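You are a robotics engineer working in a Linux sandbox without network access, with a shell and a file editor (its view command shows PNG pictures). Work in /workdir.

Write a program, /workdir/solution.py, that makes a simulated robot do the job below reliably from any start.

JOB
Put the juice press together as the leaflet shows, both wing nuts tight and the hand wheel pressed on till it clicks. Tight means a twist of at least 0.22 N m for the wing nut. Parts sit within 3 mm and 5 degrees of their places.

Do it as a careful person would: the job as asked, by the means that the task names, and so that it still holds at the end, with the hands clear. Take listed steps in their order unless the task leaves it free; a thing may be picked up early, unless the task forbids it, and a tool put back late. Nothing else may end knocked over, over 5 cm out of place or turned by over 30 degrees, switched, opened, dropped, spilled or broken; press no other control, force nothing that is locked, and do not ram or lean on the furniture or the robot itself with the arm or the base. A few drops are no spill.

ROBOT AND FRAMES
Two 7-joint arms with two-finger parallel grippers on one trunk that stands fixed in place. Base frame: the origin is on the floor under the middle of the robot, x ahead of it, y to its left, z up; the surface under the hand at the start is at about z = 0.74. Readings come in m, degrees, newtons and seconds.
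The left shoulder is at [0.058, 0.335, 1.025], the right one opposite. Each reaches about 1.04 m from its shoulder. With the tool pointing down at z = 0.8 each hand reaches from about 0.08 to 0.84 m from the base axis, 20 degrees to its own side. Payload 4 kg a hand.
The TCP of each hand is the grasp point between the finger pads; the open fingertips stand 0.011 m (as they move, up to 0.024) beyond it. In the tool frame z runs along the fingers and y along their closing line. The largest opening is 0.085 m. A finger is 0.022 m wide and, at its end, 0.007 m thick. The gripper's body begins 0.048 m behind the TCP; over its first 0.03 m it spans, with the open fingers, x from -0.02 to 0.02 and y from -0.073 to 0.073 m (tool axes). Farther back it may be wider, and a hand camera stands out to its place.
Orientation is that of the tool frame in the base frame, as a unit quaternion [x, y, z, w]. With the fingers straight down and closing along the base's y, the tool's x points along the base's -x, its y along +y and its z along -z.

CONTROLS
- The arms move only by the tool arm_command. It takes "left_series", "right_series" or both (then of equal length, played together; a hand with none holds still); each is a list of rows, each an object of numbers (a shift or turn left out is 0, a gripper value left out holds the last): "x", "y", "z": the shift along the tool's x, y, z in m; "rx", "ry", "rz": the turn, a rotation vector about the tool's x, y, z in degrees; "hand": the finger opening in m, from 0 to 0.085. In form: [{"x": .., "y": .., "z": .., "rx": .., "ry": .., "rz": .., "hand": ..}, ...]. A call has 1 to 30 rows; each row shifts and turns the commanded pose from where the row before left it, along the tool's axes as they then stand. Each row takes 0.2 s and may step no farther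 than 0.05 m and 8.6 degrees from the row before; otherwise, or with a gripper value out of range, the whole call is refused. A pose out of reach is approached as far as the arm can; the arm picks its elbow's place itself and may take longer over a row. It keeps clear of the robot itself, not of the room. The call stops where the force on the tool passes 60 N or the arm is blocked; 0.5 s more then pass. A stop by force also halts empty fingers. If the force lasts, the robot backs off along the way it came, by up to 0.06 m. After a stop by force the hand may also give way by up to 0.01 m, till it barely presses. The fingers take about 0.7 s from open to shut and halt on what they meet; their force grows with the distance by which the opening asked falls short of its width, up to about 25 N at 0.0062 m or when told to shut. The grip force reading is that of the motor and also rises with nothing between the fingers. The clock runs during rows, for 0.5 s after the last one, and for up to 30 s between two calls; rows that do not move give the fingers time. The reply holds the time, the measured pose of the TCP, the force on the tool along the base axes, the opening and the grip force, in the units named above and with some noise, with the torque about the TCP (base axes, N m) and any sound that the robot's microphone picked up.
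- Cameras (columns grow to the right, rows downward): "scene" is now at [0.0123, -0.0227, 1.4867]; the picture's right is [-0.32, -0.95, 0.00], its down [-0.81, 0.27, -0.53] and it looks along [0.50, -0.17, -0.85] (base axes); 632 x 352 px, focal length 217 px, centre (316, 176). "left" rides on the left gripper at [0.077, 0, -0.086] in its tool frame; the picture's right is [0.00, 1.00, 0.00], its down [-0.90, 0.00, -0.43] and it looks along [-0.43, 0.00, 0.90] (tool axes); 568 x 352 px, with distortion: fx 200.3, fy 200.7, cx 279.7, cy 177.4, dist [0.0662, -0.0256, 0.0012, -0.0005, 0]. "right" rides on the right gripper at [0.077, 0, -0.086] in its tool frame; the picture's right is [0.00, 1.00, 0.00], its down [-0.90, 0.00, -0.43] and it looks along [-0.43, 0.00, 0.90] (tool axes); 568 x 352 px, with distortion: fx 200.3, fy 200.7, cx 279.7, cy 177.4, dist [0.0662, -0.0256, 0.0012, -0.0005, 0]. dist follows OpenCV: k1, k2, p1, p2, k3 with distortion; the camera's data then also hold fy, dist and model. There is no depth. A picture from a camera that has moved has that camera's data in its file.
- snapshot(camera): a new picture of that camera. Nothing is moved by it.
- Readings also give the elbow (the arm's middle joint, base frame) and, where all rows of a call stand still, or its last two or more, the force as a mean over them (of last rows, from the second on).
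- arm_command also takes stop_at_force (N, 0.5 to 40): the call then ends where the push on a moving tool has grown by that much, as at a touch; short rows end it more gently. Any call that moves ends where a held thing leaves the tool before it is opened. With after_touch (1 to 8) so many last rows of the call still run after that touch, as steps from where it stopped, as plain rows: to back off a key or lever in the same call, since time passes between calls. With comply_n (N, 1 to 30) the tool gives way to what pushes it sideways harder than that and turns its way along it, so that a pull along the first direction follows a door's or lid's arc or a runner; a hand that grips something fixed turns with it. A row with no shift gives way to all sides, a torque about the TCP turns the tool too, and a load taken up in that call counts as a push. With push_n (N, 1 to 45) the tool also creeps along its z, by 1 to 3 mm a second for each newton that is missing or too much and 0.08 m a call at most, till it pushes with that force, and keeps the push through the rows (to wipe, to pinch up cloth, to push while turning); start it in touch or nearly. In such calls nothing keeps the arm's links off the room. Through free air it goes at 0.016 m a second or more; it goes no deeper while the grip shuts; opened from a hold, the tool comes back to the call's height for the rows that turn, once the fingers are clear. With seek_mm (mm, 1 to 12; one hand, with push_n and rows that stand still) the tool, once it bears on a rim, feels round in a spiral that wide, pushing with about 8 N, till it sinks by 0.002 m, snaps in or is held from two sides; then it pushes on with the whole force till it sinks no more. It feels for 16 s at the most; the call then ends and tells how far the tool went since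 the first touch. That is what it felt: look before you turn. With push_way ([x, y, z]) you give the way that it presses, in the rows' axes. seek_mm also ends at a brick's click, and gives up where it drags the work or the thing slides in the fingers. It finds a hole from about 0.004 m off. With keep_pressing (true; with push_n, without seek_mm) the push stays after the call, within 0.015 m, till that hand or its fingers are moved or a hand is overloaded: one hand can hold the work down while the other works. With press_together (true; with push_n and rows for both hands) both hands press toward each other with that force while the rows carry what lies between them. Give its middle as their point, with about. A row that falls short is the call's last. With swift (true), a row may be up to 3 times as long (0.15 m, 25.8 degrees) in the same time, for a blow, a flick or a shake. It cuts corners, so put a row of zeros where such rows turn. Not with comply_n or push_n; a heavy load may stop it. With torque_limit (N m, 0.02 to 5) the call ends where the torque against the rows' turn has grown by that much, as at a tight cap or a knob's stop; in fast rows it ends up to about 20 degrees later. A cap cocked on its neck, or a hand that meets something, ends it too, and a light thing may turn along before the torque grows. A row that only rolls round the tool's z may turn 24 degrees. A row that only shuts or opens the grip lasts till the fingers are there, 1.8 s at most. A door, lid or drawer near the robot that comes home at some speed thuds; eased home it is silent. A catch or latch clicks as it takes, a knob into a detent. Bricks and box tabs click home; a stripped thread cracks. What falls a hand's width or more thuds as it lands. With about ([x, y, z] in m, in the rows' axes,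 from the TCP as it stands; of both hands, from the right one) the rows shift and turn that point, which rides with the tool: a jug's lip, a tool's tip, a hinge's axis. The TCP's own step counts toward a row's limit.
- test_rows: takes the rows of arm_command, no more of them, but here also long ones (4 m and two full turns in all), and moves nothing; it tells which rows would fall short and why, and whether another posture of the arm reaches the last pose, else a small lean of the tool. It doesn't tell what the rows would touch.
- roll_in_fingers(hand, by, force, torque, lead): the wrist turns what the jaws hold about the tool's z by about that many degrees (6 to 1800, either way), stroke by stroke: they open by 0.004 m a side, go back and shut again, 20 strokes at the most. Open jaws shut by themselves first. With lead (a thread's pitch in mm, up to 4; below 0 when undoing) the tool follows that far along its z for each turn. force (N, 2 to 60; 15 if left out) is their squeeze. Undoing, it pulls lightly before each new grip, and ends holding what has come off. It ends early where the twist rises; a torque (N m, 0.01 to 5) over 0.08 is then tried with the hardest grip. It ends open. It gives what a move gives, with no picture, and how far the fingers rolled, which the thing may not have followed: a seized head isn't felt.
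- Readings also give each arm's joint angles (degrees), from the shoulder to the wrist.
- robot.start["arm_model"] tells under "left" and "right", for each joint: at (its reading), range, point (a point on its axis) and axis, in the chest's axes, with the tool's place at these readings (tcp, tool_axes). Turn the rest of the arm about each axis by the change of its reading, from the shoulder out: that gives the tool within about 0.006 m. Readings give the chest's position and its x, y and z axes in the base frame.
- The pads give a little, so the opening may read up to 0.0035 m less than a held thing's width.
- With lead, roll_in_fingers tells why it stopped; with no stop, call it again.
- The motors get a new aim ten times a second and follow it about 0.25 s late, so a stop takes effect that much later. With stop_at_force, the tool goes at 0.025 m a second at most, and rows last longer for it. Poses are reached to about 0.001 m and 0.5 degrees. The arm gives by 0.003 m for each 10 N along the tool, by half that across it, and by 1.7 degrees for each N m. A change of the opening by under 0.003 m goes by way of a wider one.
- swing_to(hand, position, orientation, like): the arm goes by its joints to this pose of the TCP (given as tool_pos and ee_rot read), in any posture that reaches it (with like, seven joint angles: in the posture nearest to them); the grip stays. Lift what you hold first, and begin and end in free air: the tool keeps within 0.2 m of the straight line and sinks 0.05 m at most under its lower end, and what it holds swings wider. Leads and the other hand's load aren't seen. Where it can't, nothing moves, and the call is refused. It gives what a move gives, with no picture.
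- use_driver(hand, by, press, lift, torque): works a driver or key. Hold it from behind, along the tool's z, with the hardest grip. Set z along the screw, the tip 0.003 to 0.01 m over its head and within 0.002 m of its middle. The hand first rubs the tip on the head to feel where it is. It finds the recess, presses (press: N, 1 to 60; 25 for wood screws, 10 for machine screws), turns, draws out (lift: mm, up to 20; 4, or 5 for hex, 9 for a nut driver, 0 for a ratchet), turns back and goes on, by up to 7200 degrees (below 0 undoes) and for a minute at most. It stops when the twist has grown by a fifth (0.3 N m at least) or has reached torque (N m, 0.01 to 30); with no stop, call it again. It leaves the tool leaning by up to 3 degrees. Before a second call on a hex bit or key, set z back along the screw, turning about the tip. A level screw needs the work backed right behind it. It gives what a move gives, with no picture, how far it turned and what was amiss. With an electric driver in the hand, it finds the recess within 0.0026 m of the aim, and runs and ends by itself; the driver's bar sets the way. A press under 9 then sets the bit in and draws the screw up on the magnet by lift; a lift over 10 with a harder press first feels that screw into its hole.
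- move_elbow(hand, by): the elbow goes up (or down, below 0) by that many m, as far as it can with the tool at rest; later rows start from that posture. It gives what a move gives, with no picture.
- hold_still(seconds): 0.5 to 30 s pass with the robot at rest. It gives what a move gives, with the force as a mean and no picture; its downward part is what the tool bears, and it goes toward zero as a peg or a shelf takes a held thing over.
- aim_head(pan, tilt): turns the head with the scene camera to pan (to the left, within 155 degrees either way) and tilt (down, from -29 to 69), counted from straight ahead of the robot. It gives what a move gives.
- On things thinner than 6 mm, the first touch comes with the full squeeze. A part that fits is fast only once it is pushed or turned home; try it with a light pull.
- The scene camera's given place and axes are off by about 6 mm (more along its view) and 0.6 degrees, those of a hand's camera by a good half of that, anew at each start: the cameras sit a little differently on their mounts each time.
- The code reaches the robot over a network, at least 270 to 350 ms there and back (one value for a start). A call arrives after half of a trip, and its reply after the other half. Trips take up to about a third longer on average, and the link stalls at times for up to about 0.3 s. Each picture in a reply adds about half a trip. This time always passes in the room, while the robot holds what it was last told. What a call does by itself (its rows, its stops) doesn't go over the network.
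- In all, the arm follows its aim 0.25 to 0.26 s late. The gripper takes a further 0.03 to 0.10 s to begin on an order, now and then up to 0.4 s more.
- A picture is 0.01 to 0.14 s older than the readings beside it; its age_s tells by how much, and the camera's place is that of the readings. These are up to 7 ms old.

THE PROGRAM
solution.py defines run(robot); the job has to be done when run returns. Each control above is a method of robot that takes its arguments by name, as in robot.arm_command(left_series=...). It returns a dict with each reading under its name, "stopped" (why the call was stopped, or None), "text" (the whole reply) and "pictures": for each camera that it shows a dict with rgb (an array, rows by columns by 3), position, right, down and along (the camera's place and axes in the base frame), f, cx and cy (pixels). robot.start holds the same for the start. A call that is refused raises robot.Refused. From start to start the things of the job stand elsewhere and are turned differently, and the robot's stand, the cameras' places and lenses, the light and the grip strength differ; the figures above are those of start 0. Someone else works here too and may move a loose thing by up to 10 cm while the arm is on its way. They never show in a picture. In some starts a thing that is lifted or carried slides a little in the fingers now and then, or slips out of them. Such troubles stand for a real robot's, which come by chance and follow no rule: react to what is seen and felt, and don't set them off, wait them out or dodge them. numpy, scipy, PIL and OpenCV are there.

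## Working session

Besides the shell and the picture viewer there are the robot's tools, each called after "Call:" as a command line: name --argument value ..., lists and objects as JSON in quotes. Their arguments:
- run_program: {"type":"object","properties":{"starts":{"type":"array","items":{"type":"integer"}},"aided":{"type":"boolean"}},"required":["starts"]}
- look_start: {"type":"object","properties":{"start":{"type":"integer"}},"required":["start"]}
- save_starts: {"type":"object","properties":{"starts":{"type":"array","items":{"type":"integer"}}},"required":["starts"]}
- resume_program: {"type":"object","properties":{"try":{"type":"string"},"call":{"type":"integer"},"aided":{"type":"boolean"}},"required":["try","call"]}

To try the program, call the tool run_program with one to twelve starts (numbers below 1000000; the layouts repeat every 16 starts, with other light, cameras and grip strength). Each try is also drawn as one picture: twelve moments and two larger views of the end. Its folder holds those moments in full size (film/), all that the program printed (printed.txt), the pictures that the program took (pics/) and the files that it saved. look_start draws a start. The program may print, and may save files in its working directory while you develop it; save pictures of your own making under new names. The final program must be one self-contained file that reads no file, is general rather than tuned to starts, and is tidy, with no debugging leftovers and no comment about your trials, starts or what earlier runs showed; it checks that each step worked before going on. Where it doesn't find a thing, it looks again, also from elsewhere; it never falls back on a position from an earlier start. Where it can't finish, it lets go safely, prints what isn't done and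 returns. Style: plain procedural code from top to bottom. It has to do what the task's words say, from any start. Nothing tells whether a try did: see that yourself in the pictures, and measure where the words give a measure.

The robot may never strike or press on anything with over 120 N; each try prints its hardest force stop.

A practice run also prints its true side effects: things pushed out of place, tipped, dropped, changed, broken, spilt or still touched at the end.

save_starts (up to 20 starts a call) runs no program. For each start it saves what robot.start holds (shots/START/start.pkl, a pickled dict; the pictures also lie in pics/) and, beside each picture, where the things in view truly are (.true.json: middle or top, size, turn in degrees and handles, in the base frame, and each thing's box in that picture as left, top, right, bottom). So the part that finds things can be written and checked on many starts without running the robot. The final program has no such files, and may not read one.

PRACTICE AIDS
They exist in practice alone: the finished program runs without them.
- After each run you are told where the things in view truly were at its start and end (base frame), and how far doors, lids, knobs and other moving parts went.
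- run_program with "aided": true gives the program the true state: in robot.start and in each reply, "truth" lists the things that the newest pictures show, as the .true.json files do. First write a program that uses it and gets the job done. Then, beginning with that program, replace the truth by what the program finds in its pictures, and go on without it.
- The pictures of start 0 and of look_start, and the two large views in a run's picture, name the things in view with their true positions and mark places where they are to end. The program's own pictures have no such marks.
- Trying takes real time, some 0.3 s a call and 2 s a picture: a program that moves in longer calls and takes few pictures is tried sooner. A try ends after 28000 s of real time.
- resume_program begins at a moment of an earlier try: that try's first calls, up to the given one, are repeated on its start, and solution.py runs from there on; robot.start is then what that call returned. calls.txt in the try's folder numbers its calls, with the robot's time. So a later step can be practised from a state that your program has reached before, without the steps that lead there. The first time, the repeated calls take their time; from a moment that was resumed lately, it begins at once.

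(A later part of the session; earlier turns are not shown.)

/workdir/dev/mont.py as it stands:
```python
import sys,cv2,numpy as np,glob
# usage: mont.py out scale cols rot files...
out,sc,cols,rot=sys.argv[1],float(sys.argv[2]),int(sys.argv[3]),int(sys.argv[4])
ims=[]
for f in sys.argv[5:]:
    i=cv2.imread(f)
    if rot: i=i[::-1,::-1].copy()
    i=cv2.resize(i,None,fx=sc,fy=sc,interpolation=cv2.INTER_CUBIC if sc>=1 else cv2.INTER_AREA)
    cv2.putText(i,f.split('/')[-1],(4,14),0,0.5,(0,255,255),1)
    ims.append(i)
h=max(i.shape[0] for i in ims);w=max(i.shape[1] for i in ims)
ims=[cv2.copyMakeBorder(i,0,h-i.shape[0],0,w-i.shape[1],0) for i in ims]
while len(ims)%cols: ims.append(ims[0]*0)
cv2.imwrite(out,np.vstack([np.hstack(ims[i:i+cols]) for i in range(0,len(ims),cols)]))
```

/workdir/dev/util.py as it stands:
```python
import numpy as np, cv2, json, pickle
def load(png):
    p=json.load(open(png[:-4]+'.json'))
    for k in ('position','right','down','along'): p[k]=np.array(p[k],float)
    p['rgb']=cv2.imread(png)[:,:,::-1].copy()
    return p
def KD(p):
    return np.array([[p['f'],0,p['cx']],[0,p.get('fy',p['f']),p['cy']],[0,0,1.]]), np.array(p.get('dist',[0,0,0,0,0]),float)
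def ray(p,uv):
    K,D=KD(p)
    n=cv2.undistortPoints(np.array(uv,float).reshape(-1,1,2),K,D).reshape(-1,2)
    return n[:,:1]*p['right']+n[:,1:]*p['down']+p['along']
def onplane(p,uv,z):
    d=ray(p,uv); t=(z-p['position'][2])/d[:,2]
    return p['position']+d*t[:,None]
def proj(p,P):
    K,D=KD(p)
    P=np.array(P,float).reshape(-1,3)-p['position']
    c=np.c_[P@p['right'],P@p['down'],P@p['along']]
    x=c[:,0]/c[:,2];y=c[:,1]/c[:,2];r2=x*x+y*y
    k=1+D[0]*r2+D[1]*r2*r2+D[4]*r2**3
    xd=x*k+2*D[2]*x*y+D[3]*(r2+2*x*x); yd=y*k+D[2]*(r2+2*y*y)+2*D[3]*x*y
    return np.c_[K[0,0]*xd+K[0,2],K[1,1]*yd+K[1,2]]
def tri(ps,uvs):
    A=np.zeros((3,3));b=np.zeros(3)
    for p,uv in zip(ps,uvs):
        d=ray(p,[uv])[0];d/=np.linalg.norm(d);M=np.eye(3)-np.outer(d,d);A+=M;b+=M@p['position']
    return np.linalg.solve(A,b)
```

View /workdir/pics/a.png

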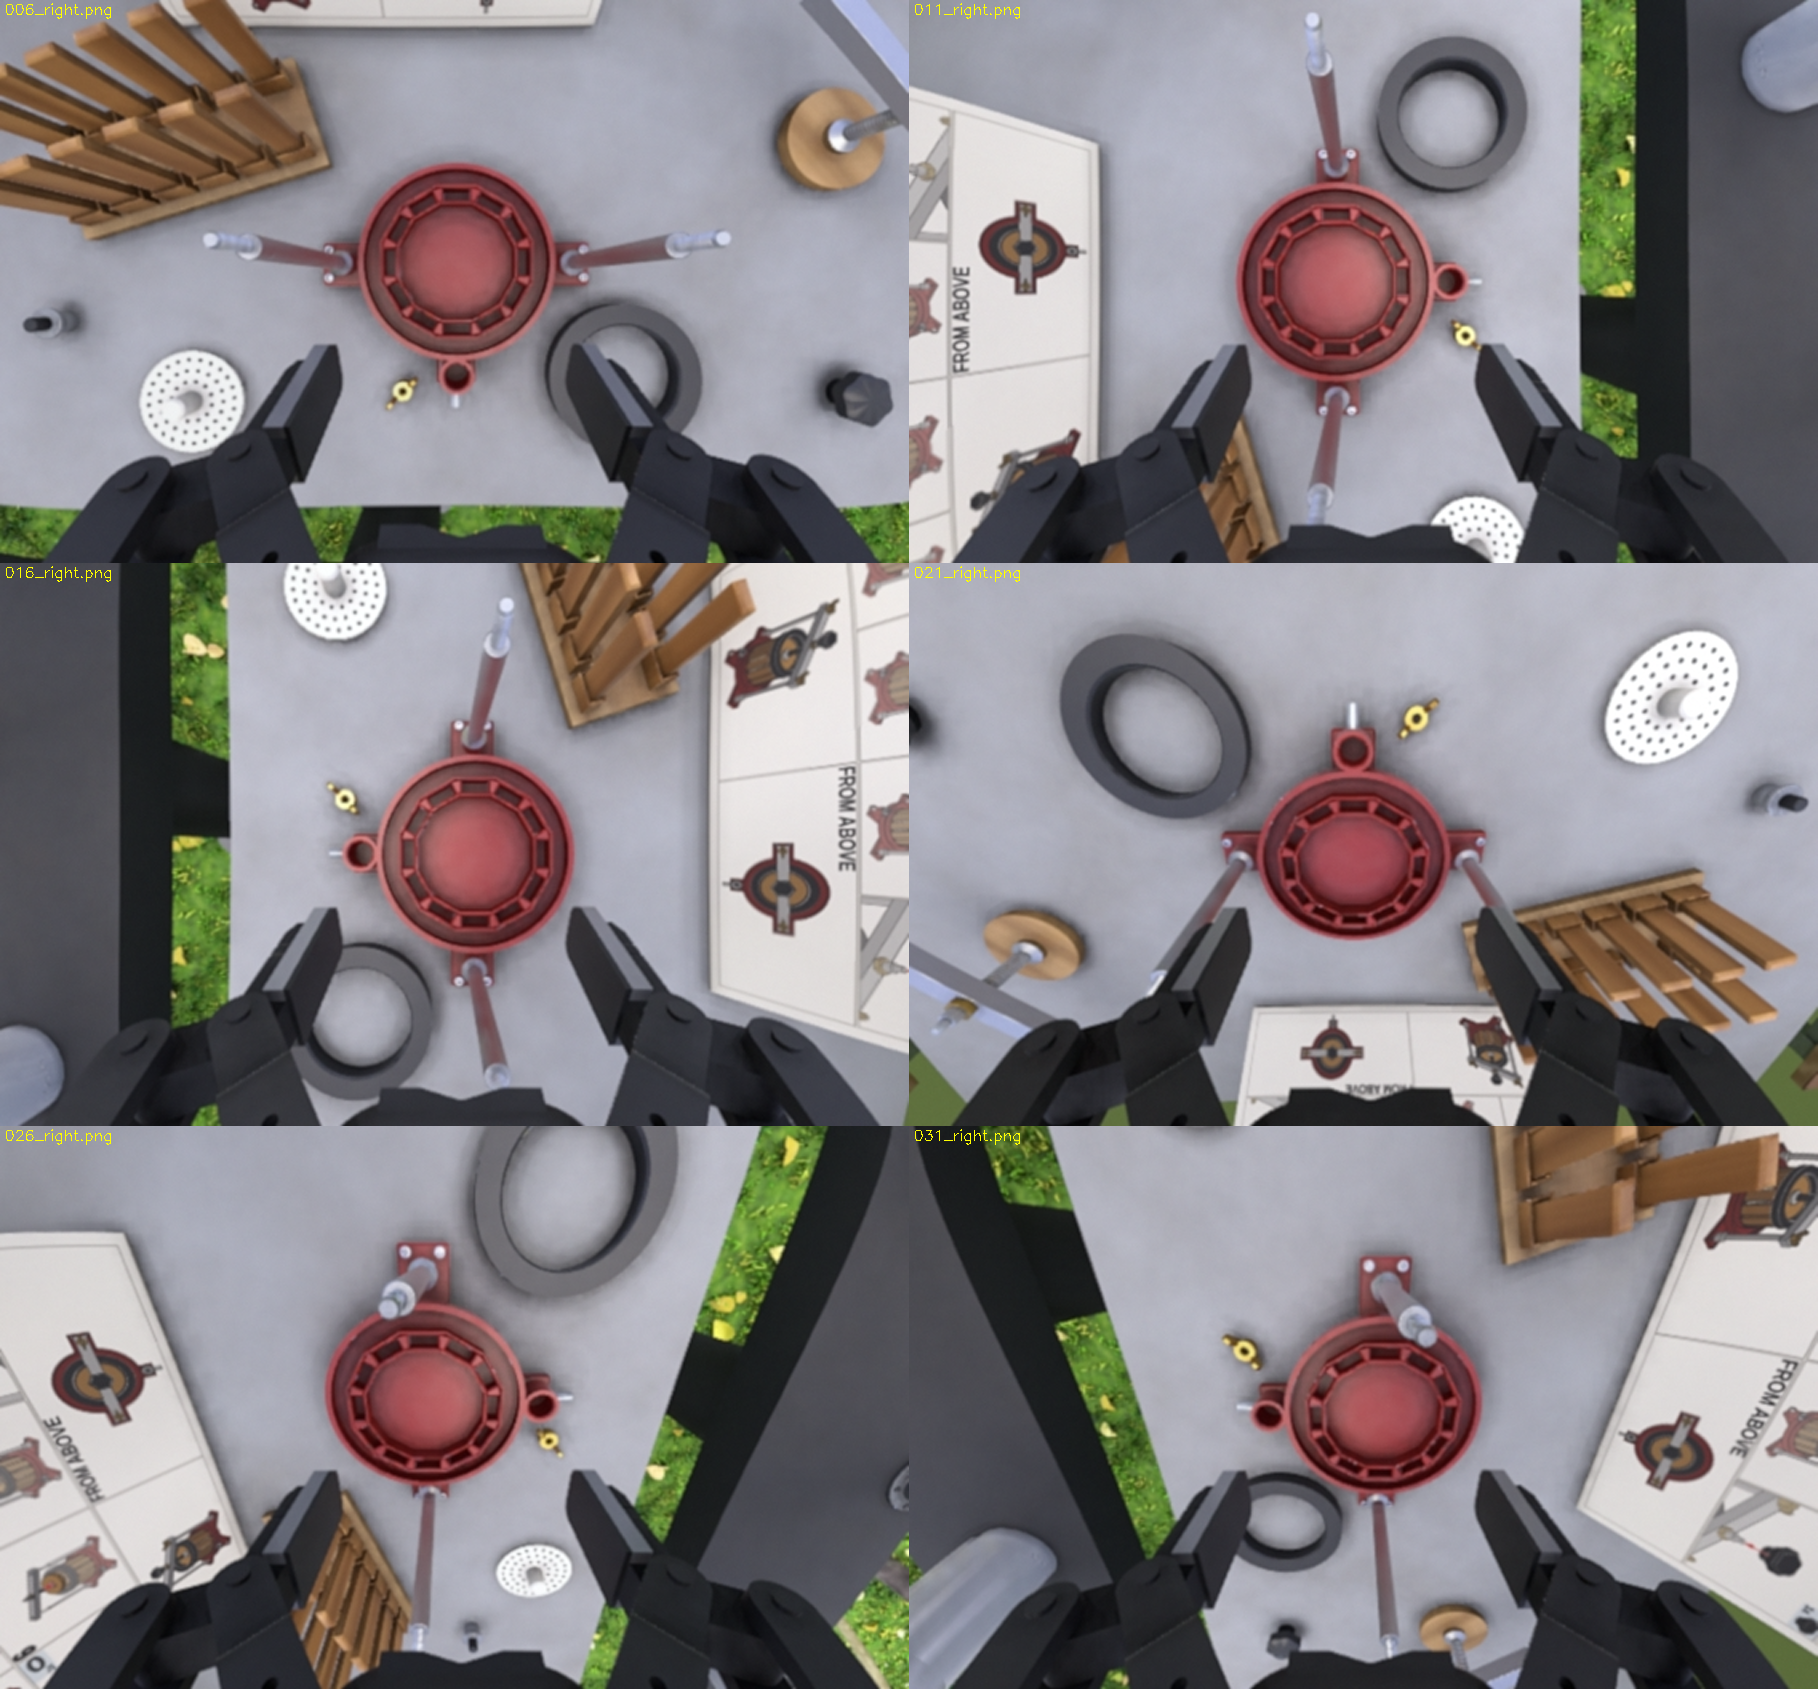

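View /workdir/pics/b.png

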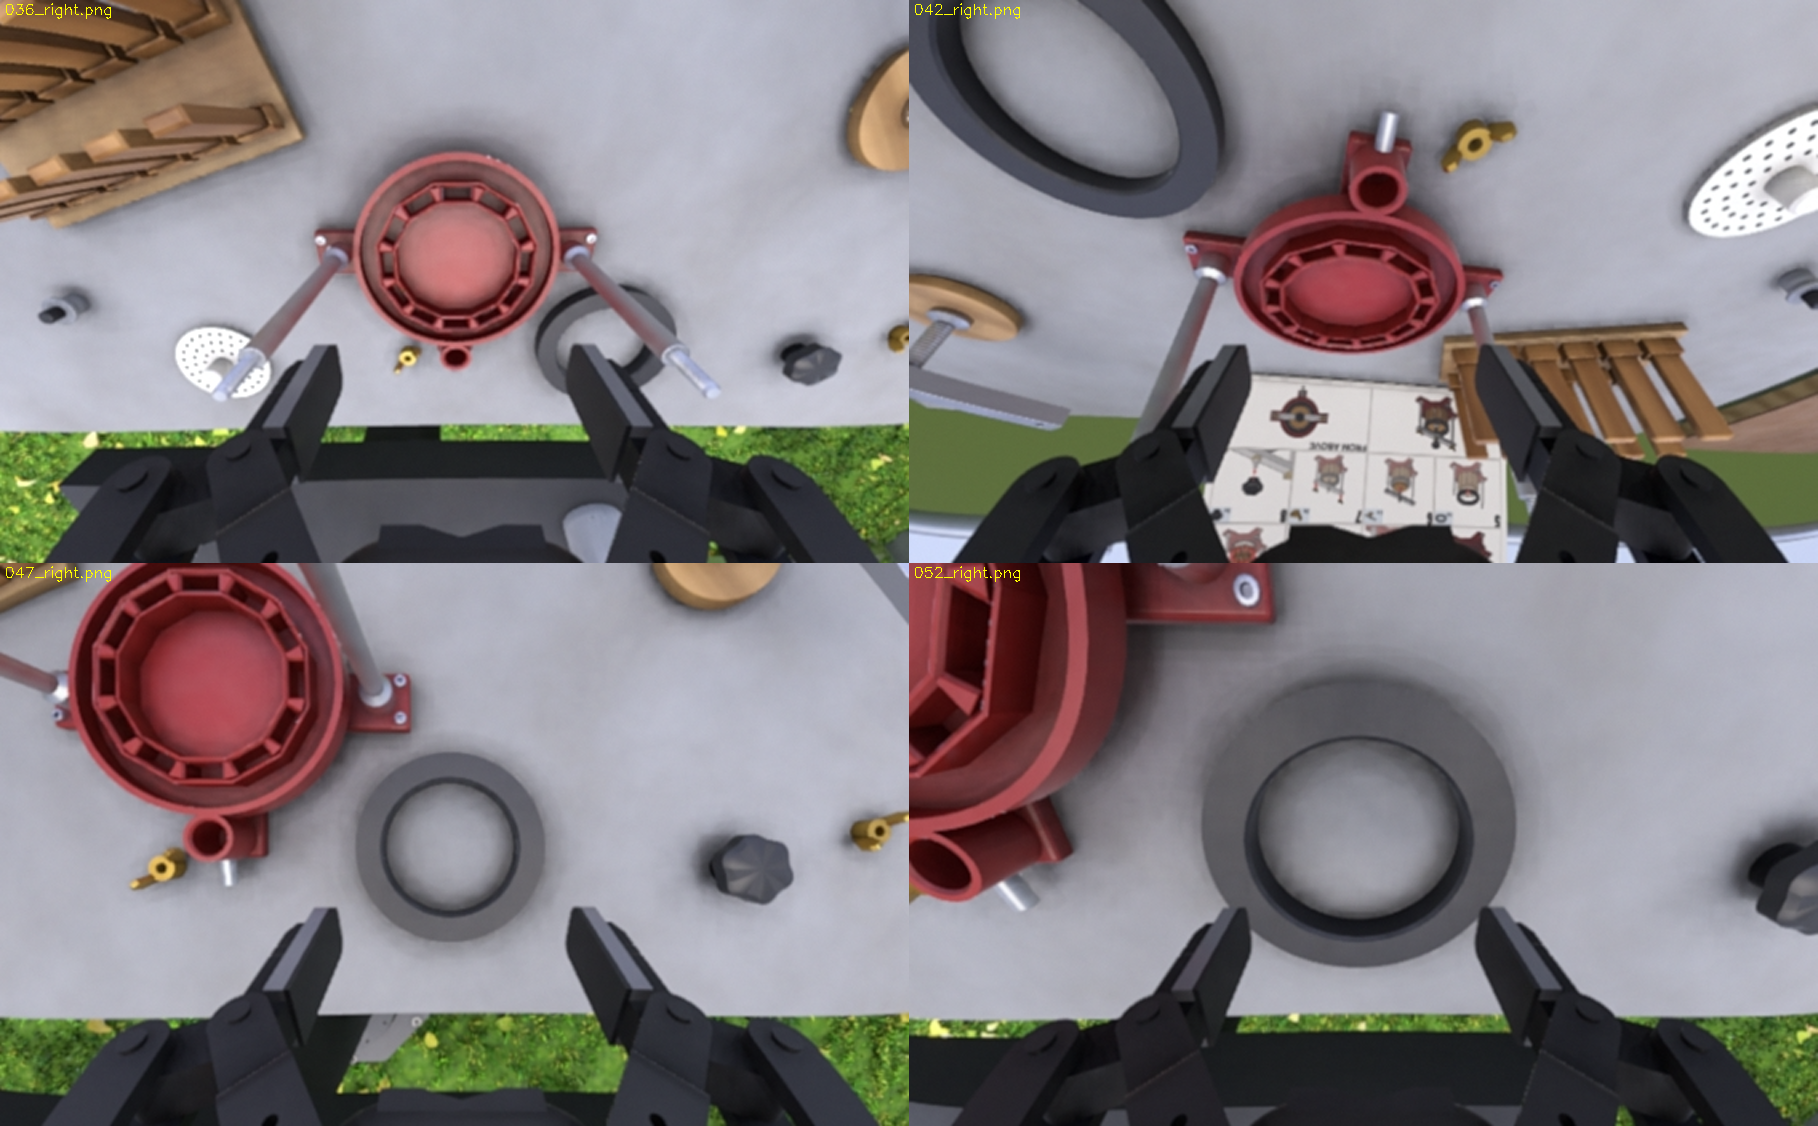

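```bash
cd /workdir; P=runs/004_start1/pics; cat > dev/crop.py <<'EOF'
import sys,cv2,numpy as np
# crop.py out scale cols  file:cx:cy:w:h ...
out,sc,cols=sys.argv[1],float(sys.argv[2]),int(sys.argv[3])
ims=[]
for a in sys.argv[4:]:
    f,cx,cy,w,h=a.split(':');cx,cy,w,h=map(int,(cx,cy,w,h))
    i=cv2.imread(f); i=cv2.copyMakeBorder(i,200,200,200,200,0)
    x0,y0=cx-w//2,cy-h//2
    i=i[y0+200:y0+200+h,x0+200:x0+200+w]
    i=(255*(i/255.)**0.75).astype(np.uint8)
    i=cv2.resize(i,None,fx=sc,fy=sc,interpolation=cv2.INTER_CUBIC)
    for x in range(-(-x0//10)*10,x0+w,10):
        X=int((x-x0+.5)*sc); cv2.line(i,(X,0),(X,6),(0,255,255))
        if x%20==0: cv2.putText(i,str(x),(X-10,18),0,0.35,(0,0,255),1)
    for y in range(-(-y0//10)*10,y0+h,10):
        Y=int((y-y0+.5)*sc); cv2.line(i,(0,Y),(6,Y),(0,255,255))
        if y%20==0: cv2.putText(i,str(y),(8,Y+4),0,0.35,(0,0,255),1)
    cv2.putText(i,f.split('/')[-1],(30,i.shape[0]-6),0,0.5,(255,0,0),1)
    ims.append(i)
h=max(i.shape[0] for i in ims);w=max(i.shape[1] for i in ims)
ims=[cv2.copyMakeBorder(i,0,h-i.shape[0],0,w-i.shape[1],0) for i in ims]
while len(ims)%cols: ims.append(ims[0]*0)
cv2.imwrite(out,np.vstack([np.hstack(ims[i:i+cols]) for i in range(0,len(ims),cols)]))
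EOF
python3 dev/crop.py pics/a.png 4 3 $P/0{63,68,73,79,83,88}_right.png:280:172:130:110 $P/1{24,28,33}_left.png:280:172:130:110;  python3 dev/mont.py pics/b.png 1.4 2 0 $P/{095,099,105}_right.png $P/1{19,39,44,48,10}_left.png
```

```text
(no output)
```

View /workdir/pics/a.png

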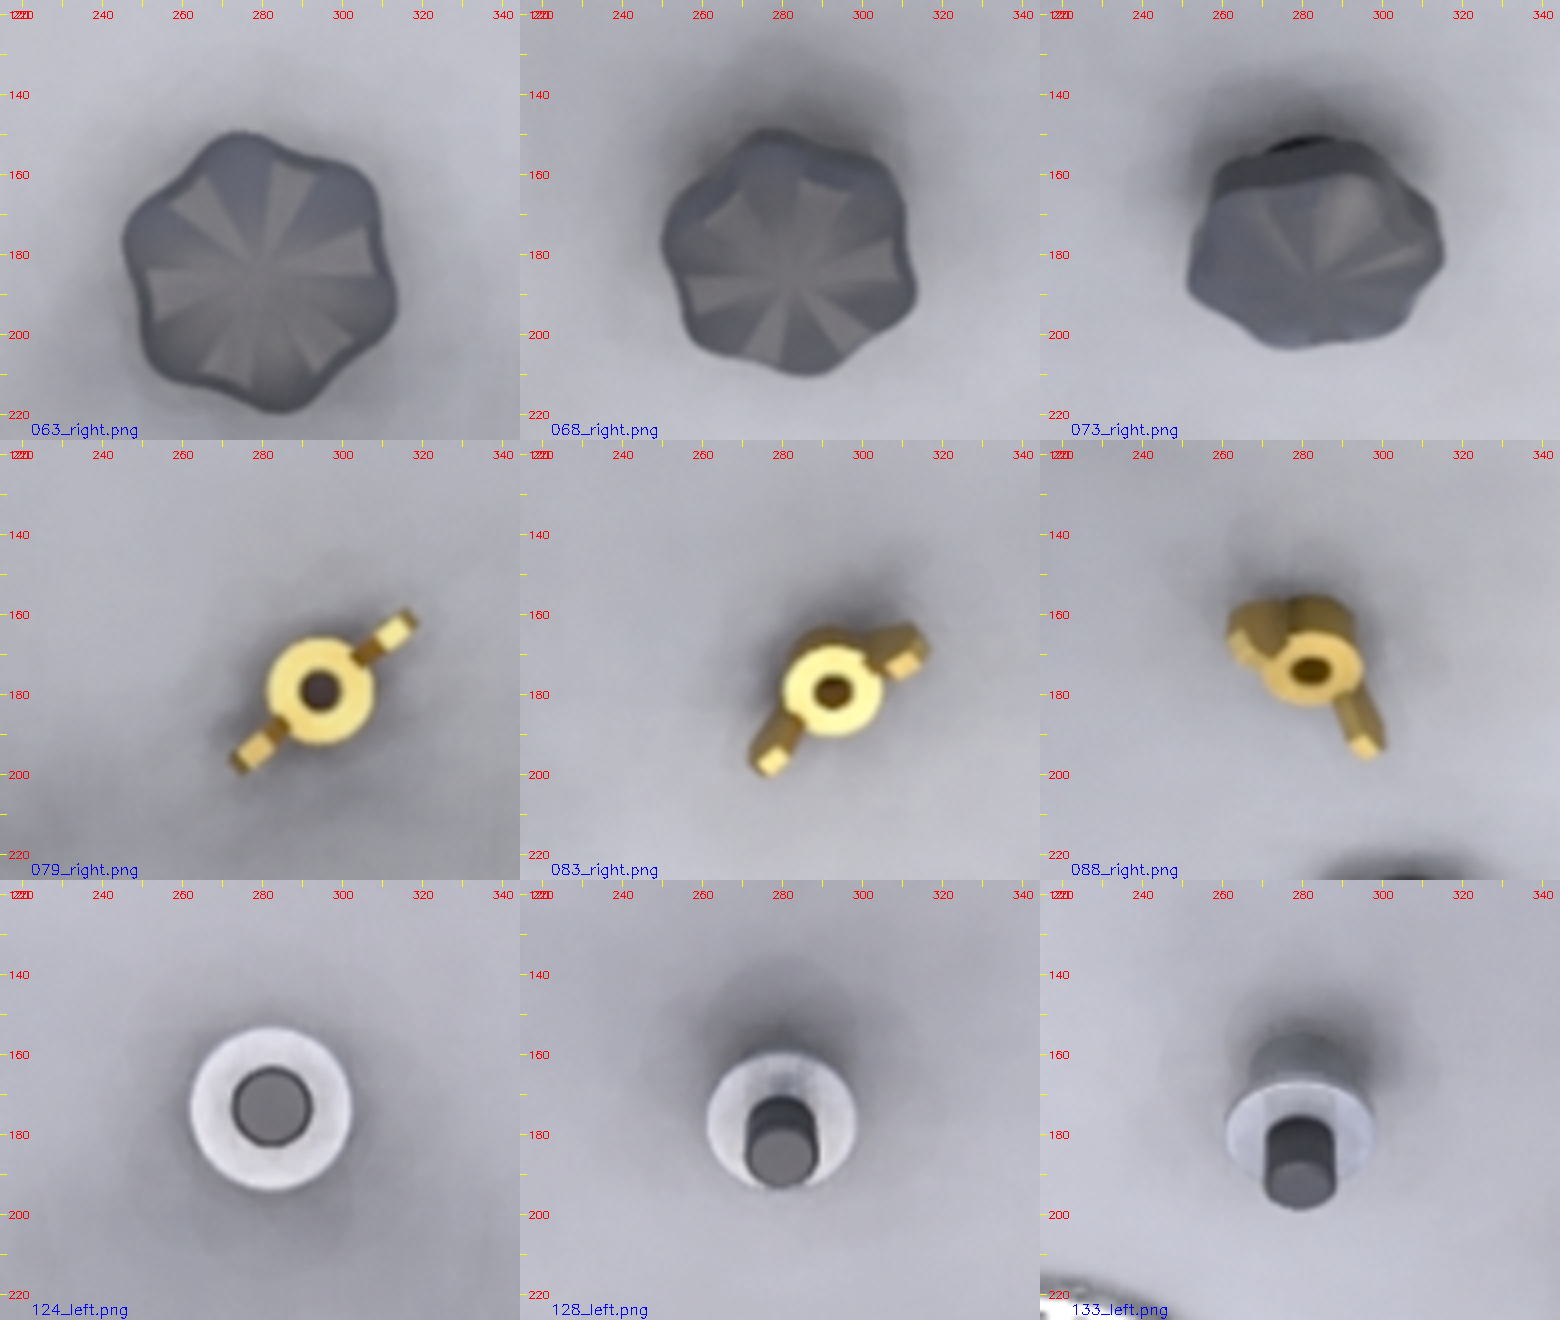

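View /workdir/pics/b.png

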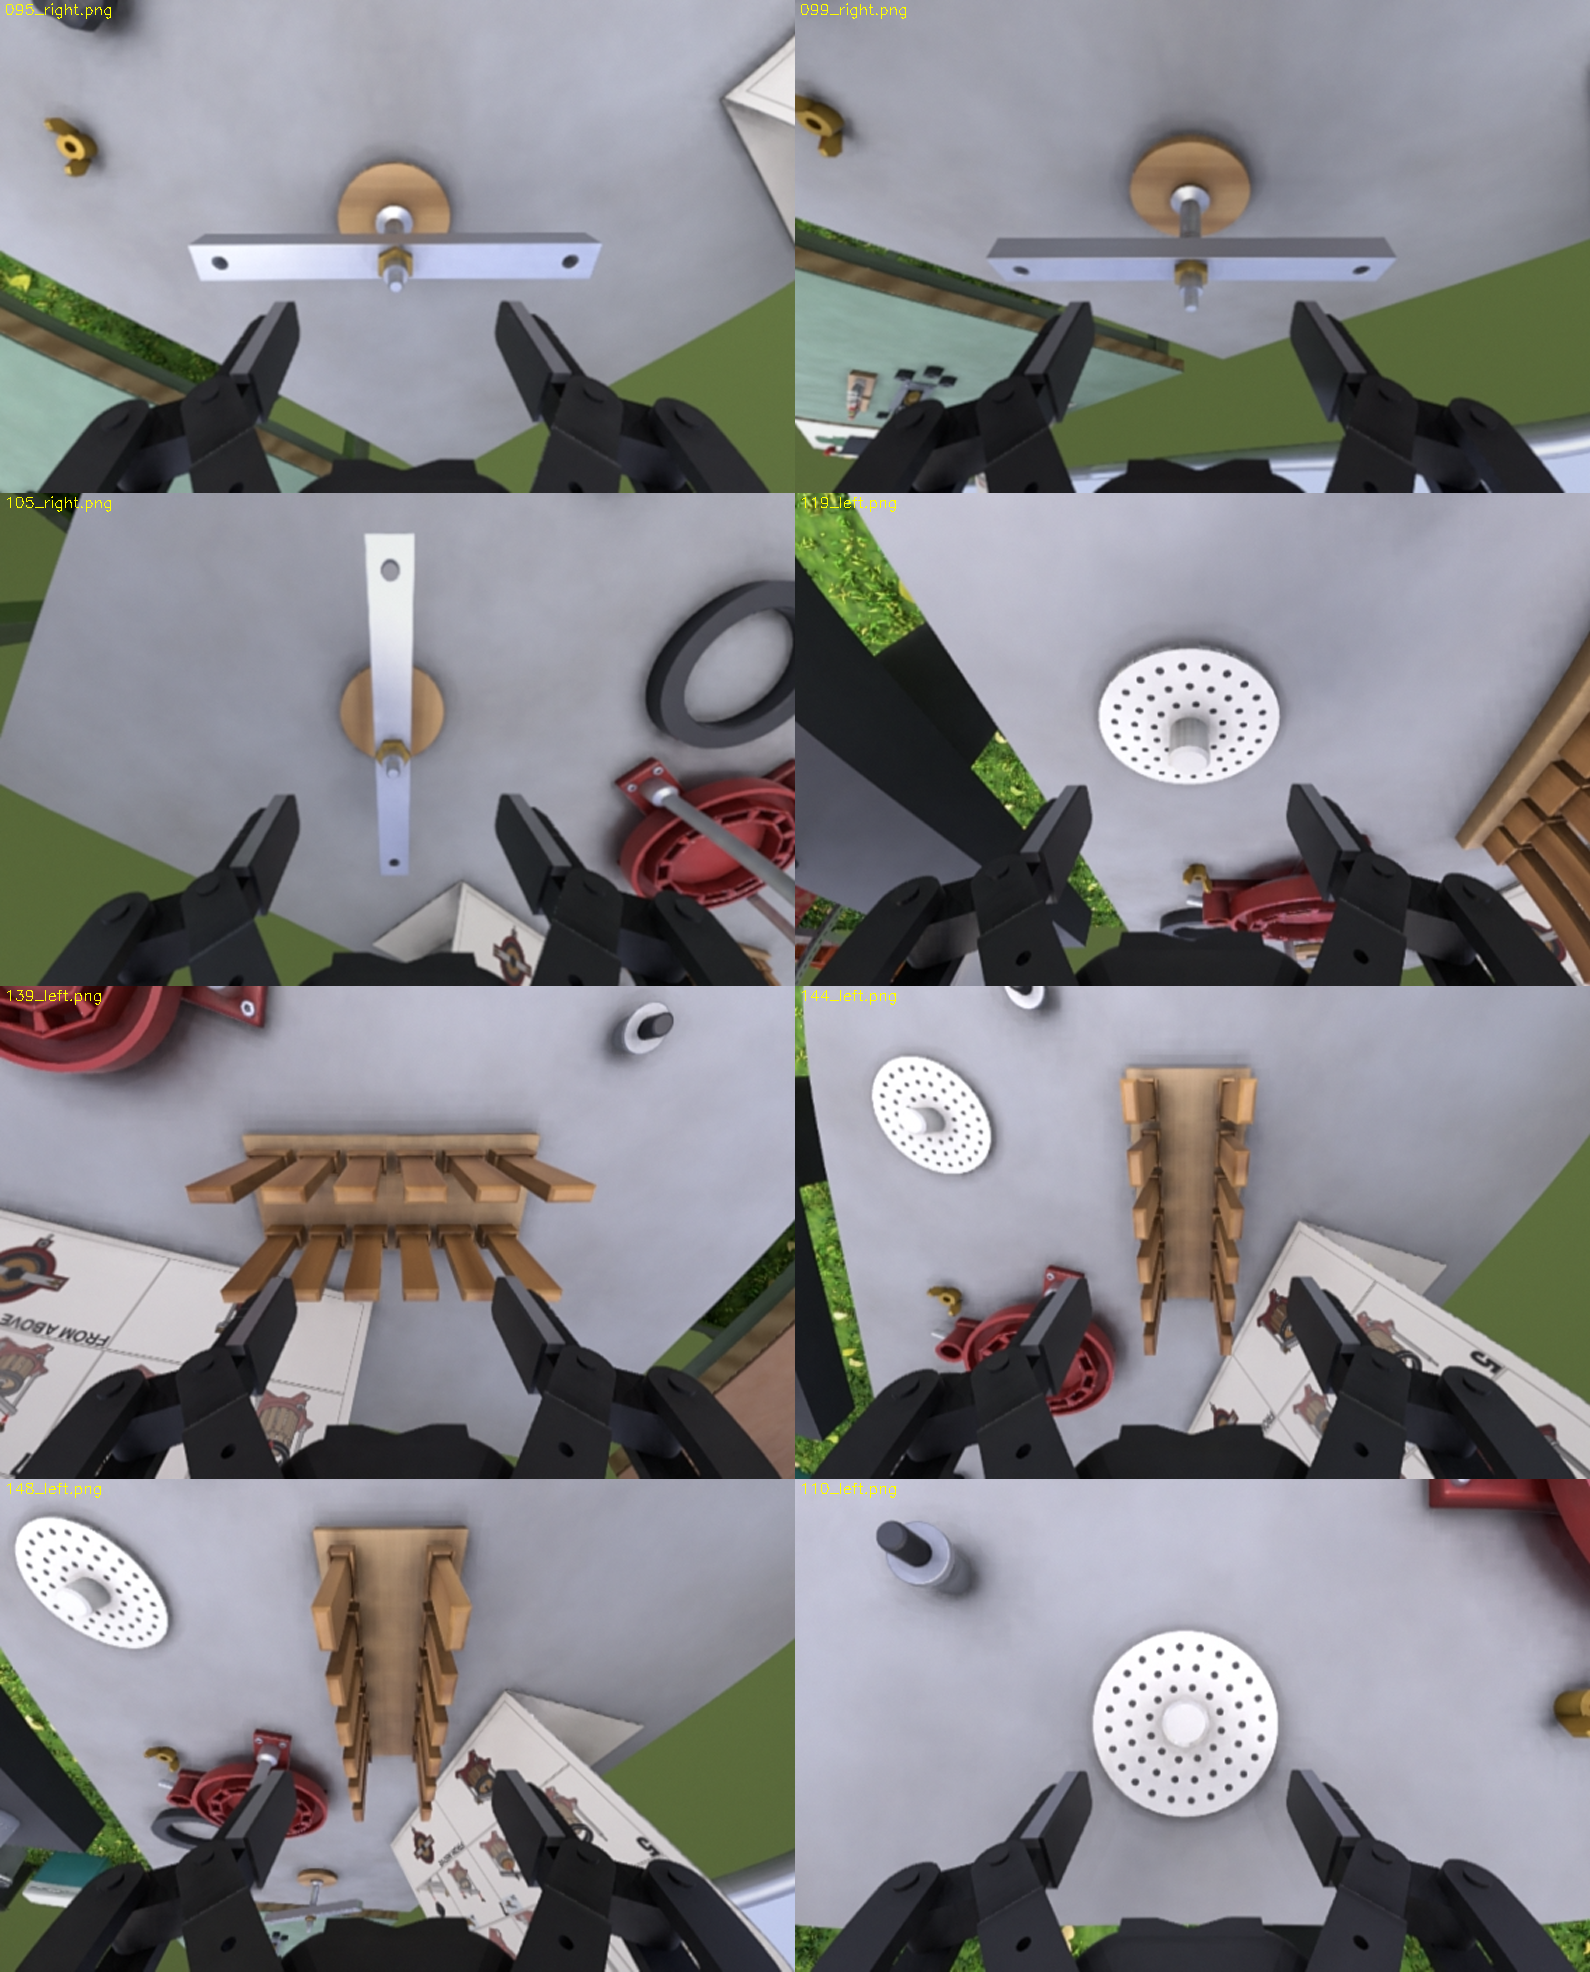

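```bash
cd /workdir; P=runs/004_start1/pics; python3 dev/crop.py pics/a.png 6 1 $P/047_right.png:135:100:270:210;  python3 dev/crop.py pics/b.png 4.5 1 $P/006_right.png:290:175:360:170 $P/036_right.png:290:175:360:170
```

```text
(no output)
```

View /workdir/pics/a.png

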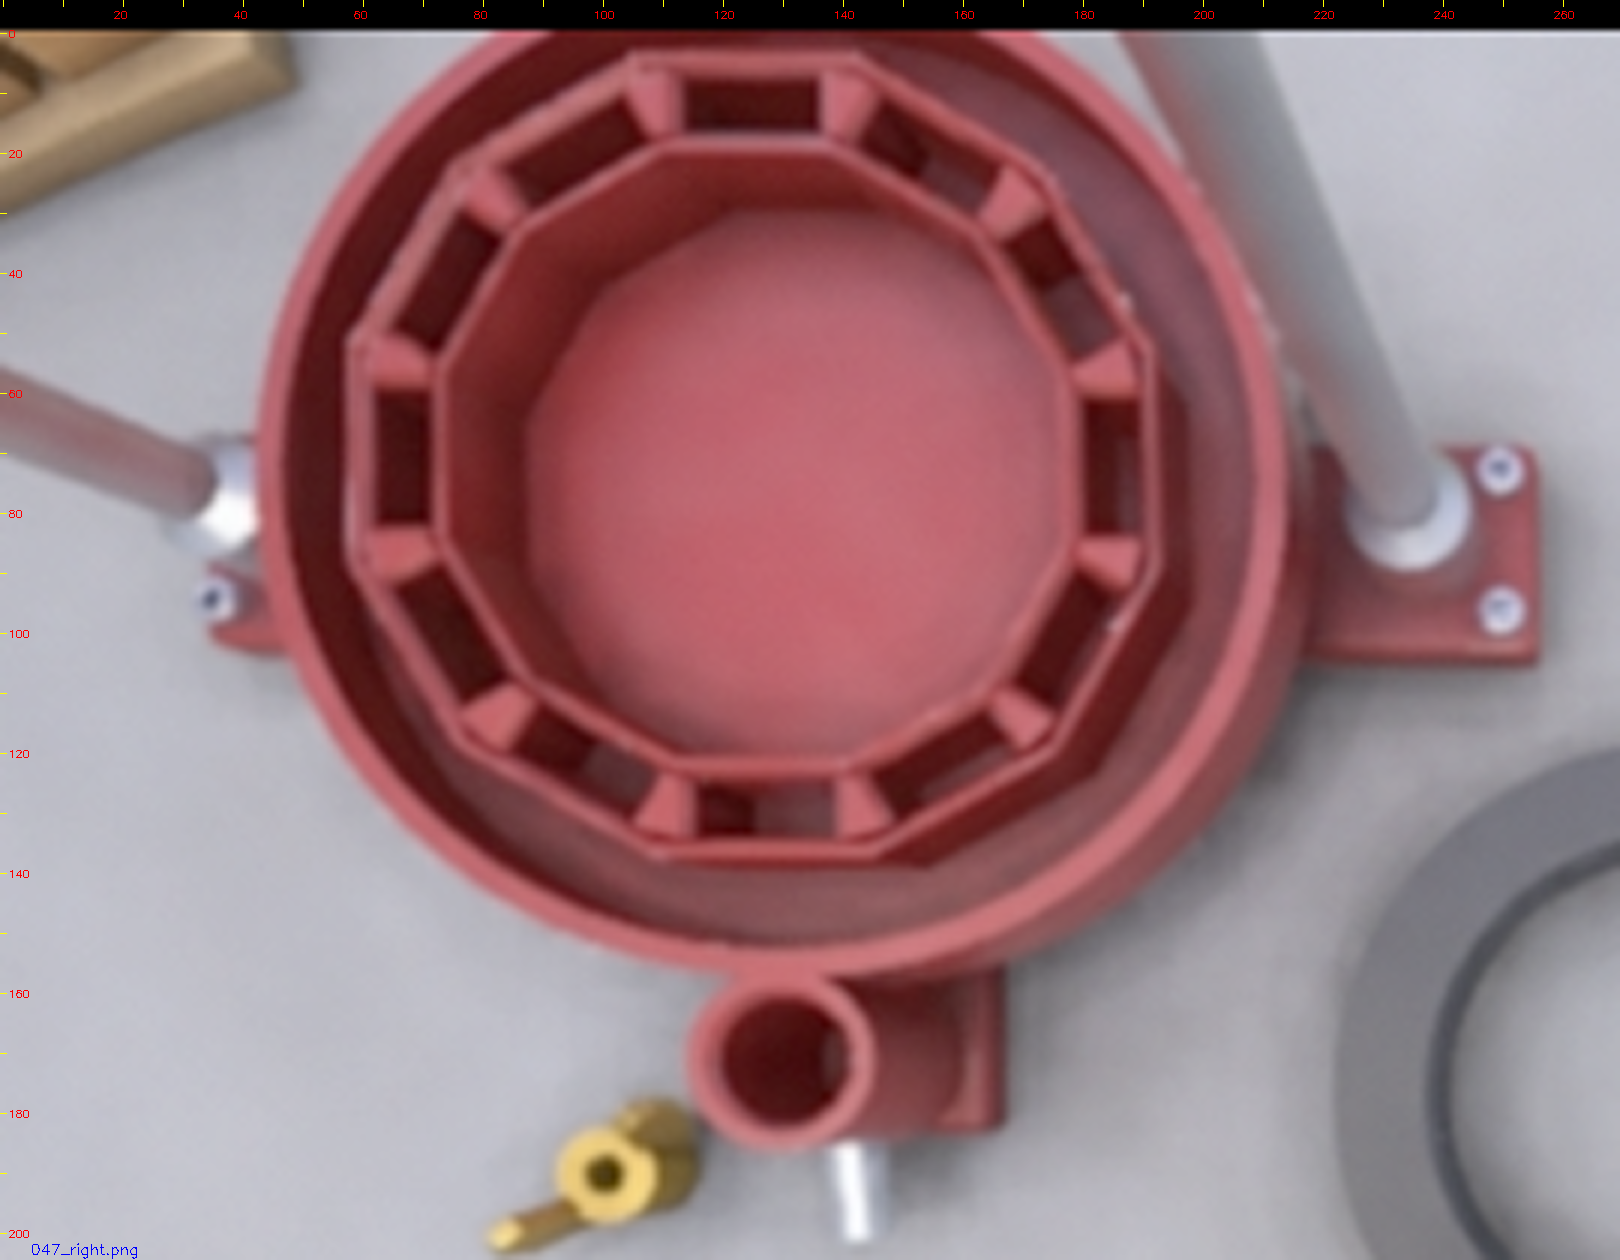

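View /workdir/pics/b.png

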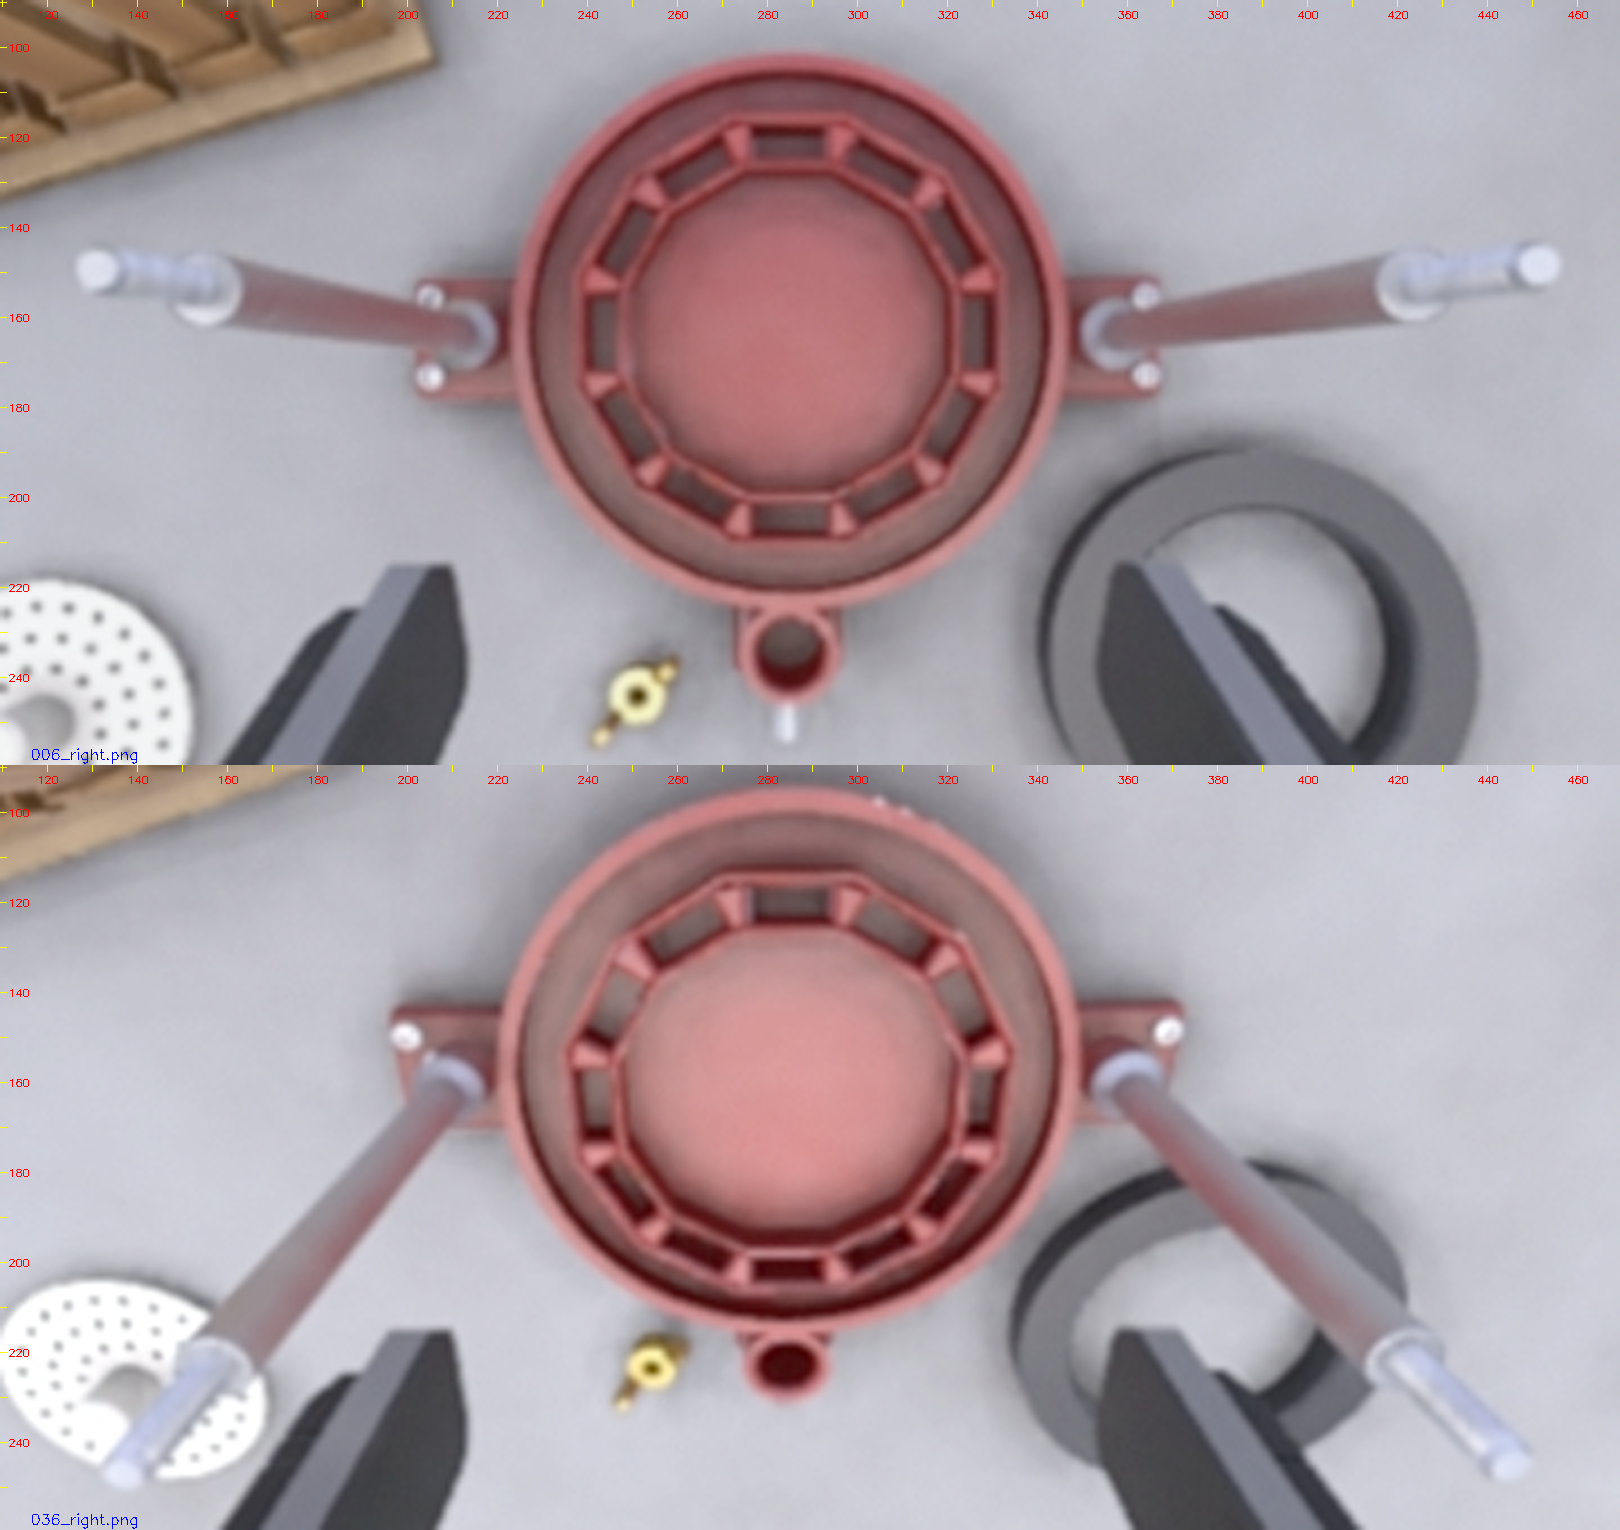

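```bash
cd /workdir; cat > dev/m1.py <<'EOF'
import sys;sys.path.insert(0,'dev')
from util import *
from scipy.optimize import least_squares
from scipy.spatial.transform import Rotation as Rot
np.set_printoptions(precision=4,suppress=True,linewidth=150)
P='runs/004_start1/pics/'
im={n:load(P+f'{n:03d}_right.png') for n in (6,11,16,21,26,31,36,42,47,52)}
def m(x,y,col,row): return ((x-col*909)/1.6-0.2,(y-row*563)/1.6-0.2)
obs={
'tipL':{6:(131,149.3),36:(136.7,246.5),16:m(506,605,0,1),31:m(1425,1336,1,2)},
'tipR':{6:(451.3,148.3),36:(444.2,244.5),11:m(1312,19,1,0),26:m(388,1309,0,2)},
'shL':{6:(155,153.6),36:(157,224.5),16:m(496,644,0,1)},
'shR':{6:(423.7,152.6),36:(421.5,222)},
'scLf':{6:(205,155.8),36:(199.5,149.5),31:m(1404,1266,1,2)},
'scLn':{6:(205.2,173.2),47:(35,94.3),31:m(1369,1266,1,2)},
'scRf':{6:(364.3,155.3),36:(369,148.4),47:(249.5,72.5),26:m(405,1252,0,2)},
'scRn':{6:(364.4,172.8),47:(249.5,96.2),26:m(439,1252,0,2),52:m(1246,591,1,1)},
'sock':{6:(284.8,234.7),36:(284.3,222.7),47:(129.5,171),42:m(1378,188,1,0),11:m(1451,282,1,0),16:m(360,853,0,1),21:m(1353,750,1,1)},
'nut':{6:(251.2,244),36:(254.2,223.3),47:(100.2,190.2),42:m(1474,144,1,0),11:m(1465,335,1,0),16:m(344,799,0,1),21:m(1416,718,1,1),26:m(549,1441,0,2),31:m(1244,1351,0,2)[::1]},
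'div1':{6:(296.3,120),36:(298,120),47:(140.5,11)},
'div2':{6:(296.7,205),36:(295,202),47:(142.5,129.5)},
}
obs['nut'][31]=m(1244,1351,1,2)
def fix(p,c):
    q=dict(p);M=np.c_[p['right'],p['down'],p['along']]
    q['position']=p['position']+M@c[:3]/1000
    M=M@Rot.from_rotvec(c[3:],degrees=True).as_matrix()
    q['right'],q['down'],q['along']=M.T
    return q
def res(x):
    f={n:fix(p,x[:6]) for n,p in im.items()}
    r=[]
    for i,(k,o) in enumerate(obs.items()):
        for n,uv in o.items(): r+=list(proj(f[n],x[6+3*i:9+3*i])[0]-uv)
    return np.array(r)
if __name__=='__main__':
    x0=np.r_[np.zeros(6),np.concatenate([tri([im[n] for n in o],list(o.values())) for o in obs.values()])]
    print(np.std(res(x0)))
    s=least_squares(res,x0,x_scale=np.r_[np.ones(6),np.ones(len(x0)-6)*1e-3],loss='soft_l1',f_scale=0.4)
    print(s.x[:6],np.std(s.fun)); print(s.fun.round(1))
    print(np.sqrt(np.diag(np.linalg.inv(s.jac.T@s.jac)))[:6]*0.3)
    for i,k in enumerate(obs): print(k,s.x[6+3*i:9+3*i])
EOF
python3 dev/m1.py
```

```text
0.8615148668816428
[-2.2313 -2.4514 -0.1059 -0.3337  0.1181  0.0643] 0.2768196288483651
[-0.  -0.   0.1  0.2 -0.3  0.1  0.5 -0.1 -0.5 -0.1 -0.   0.9  0.1 -0.  -0.2 -0.3 -0.2  0.   0.3 -0.   0.  -0.1  0.3 -0.  -0.3 -0.  -0.  -0.7  0.2
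  0.2 -0.1 -0.2  0.1 -0.1 -0.  -0.  -0.1 -0.1 -0.1 -0.3 -0.2  0.4 -0.1  0.  -0.1 -0.4 -0.3 -0.   0.5  0.3  0.5 -0.6 -0.2 -0.2 -0.2  0.1 -0.4  0.1
  1.   0.6  0.4  0.3 -0.2 -0.4 -0.2  0.1  0.   0.5 -0.  -0.1  0.2  0.4  0.1 -0.   0.5  0.   0.2  0.   0.2  0.1 -0.   0.1 -0.2 -0.3 -0.   0.  -0.
  0.2  0.1 -0.1 -0.  -0.  -0.3  0.1  0.2  0.   0.1 -0.1]
[0.2678 0.2739 0.3965 0.0617 0.059  0.0523]
tipL [0.5206 0.0035 0.9338]
tipR [ 0.5208 -0.2205  0.9344]
shL [0.5204 0.0026 0.9089]
shR [ 0.5209 -0.2208  0.9081]
scLf [0.5353 0.0191 0.7543]
scLn [0.5065 0.0189 0.7539]
scRf [ 0.535  -0.2363  0.7539]
scRn [ 0.5066 -0.2366  0.7529]
sock [ 0.4133 -0.1081  0.7763]
nut [ 0.3913 -0.0542  0.7508]
div1 [ 0.5837 -0.1255  0.7814]
div2 [ 0.4586 -0.1255  0.7823]
```

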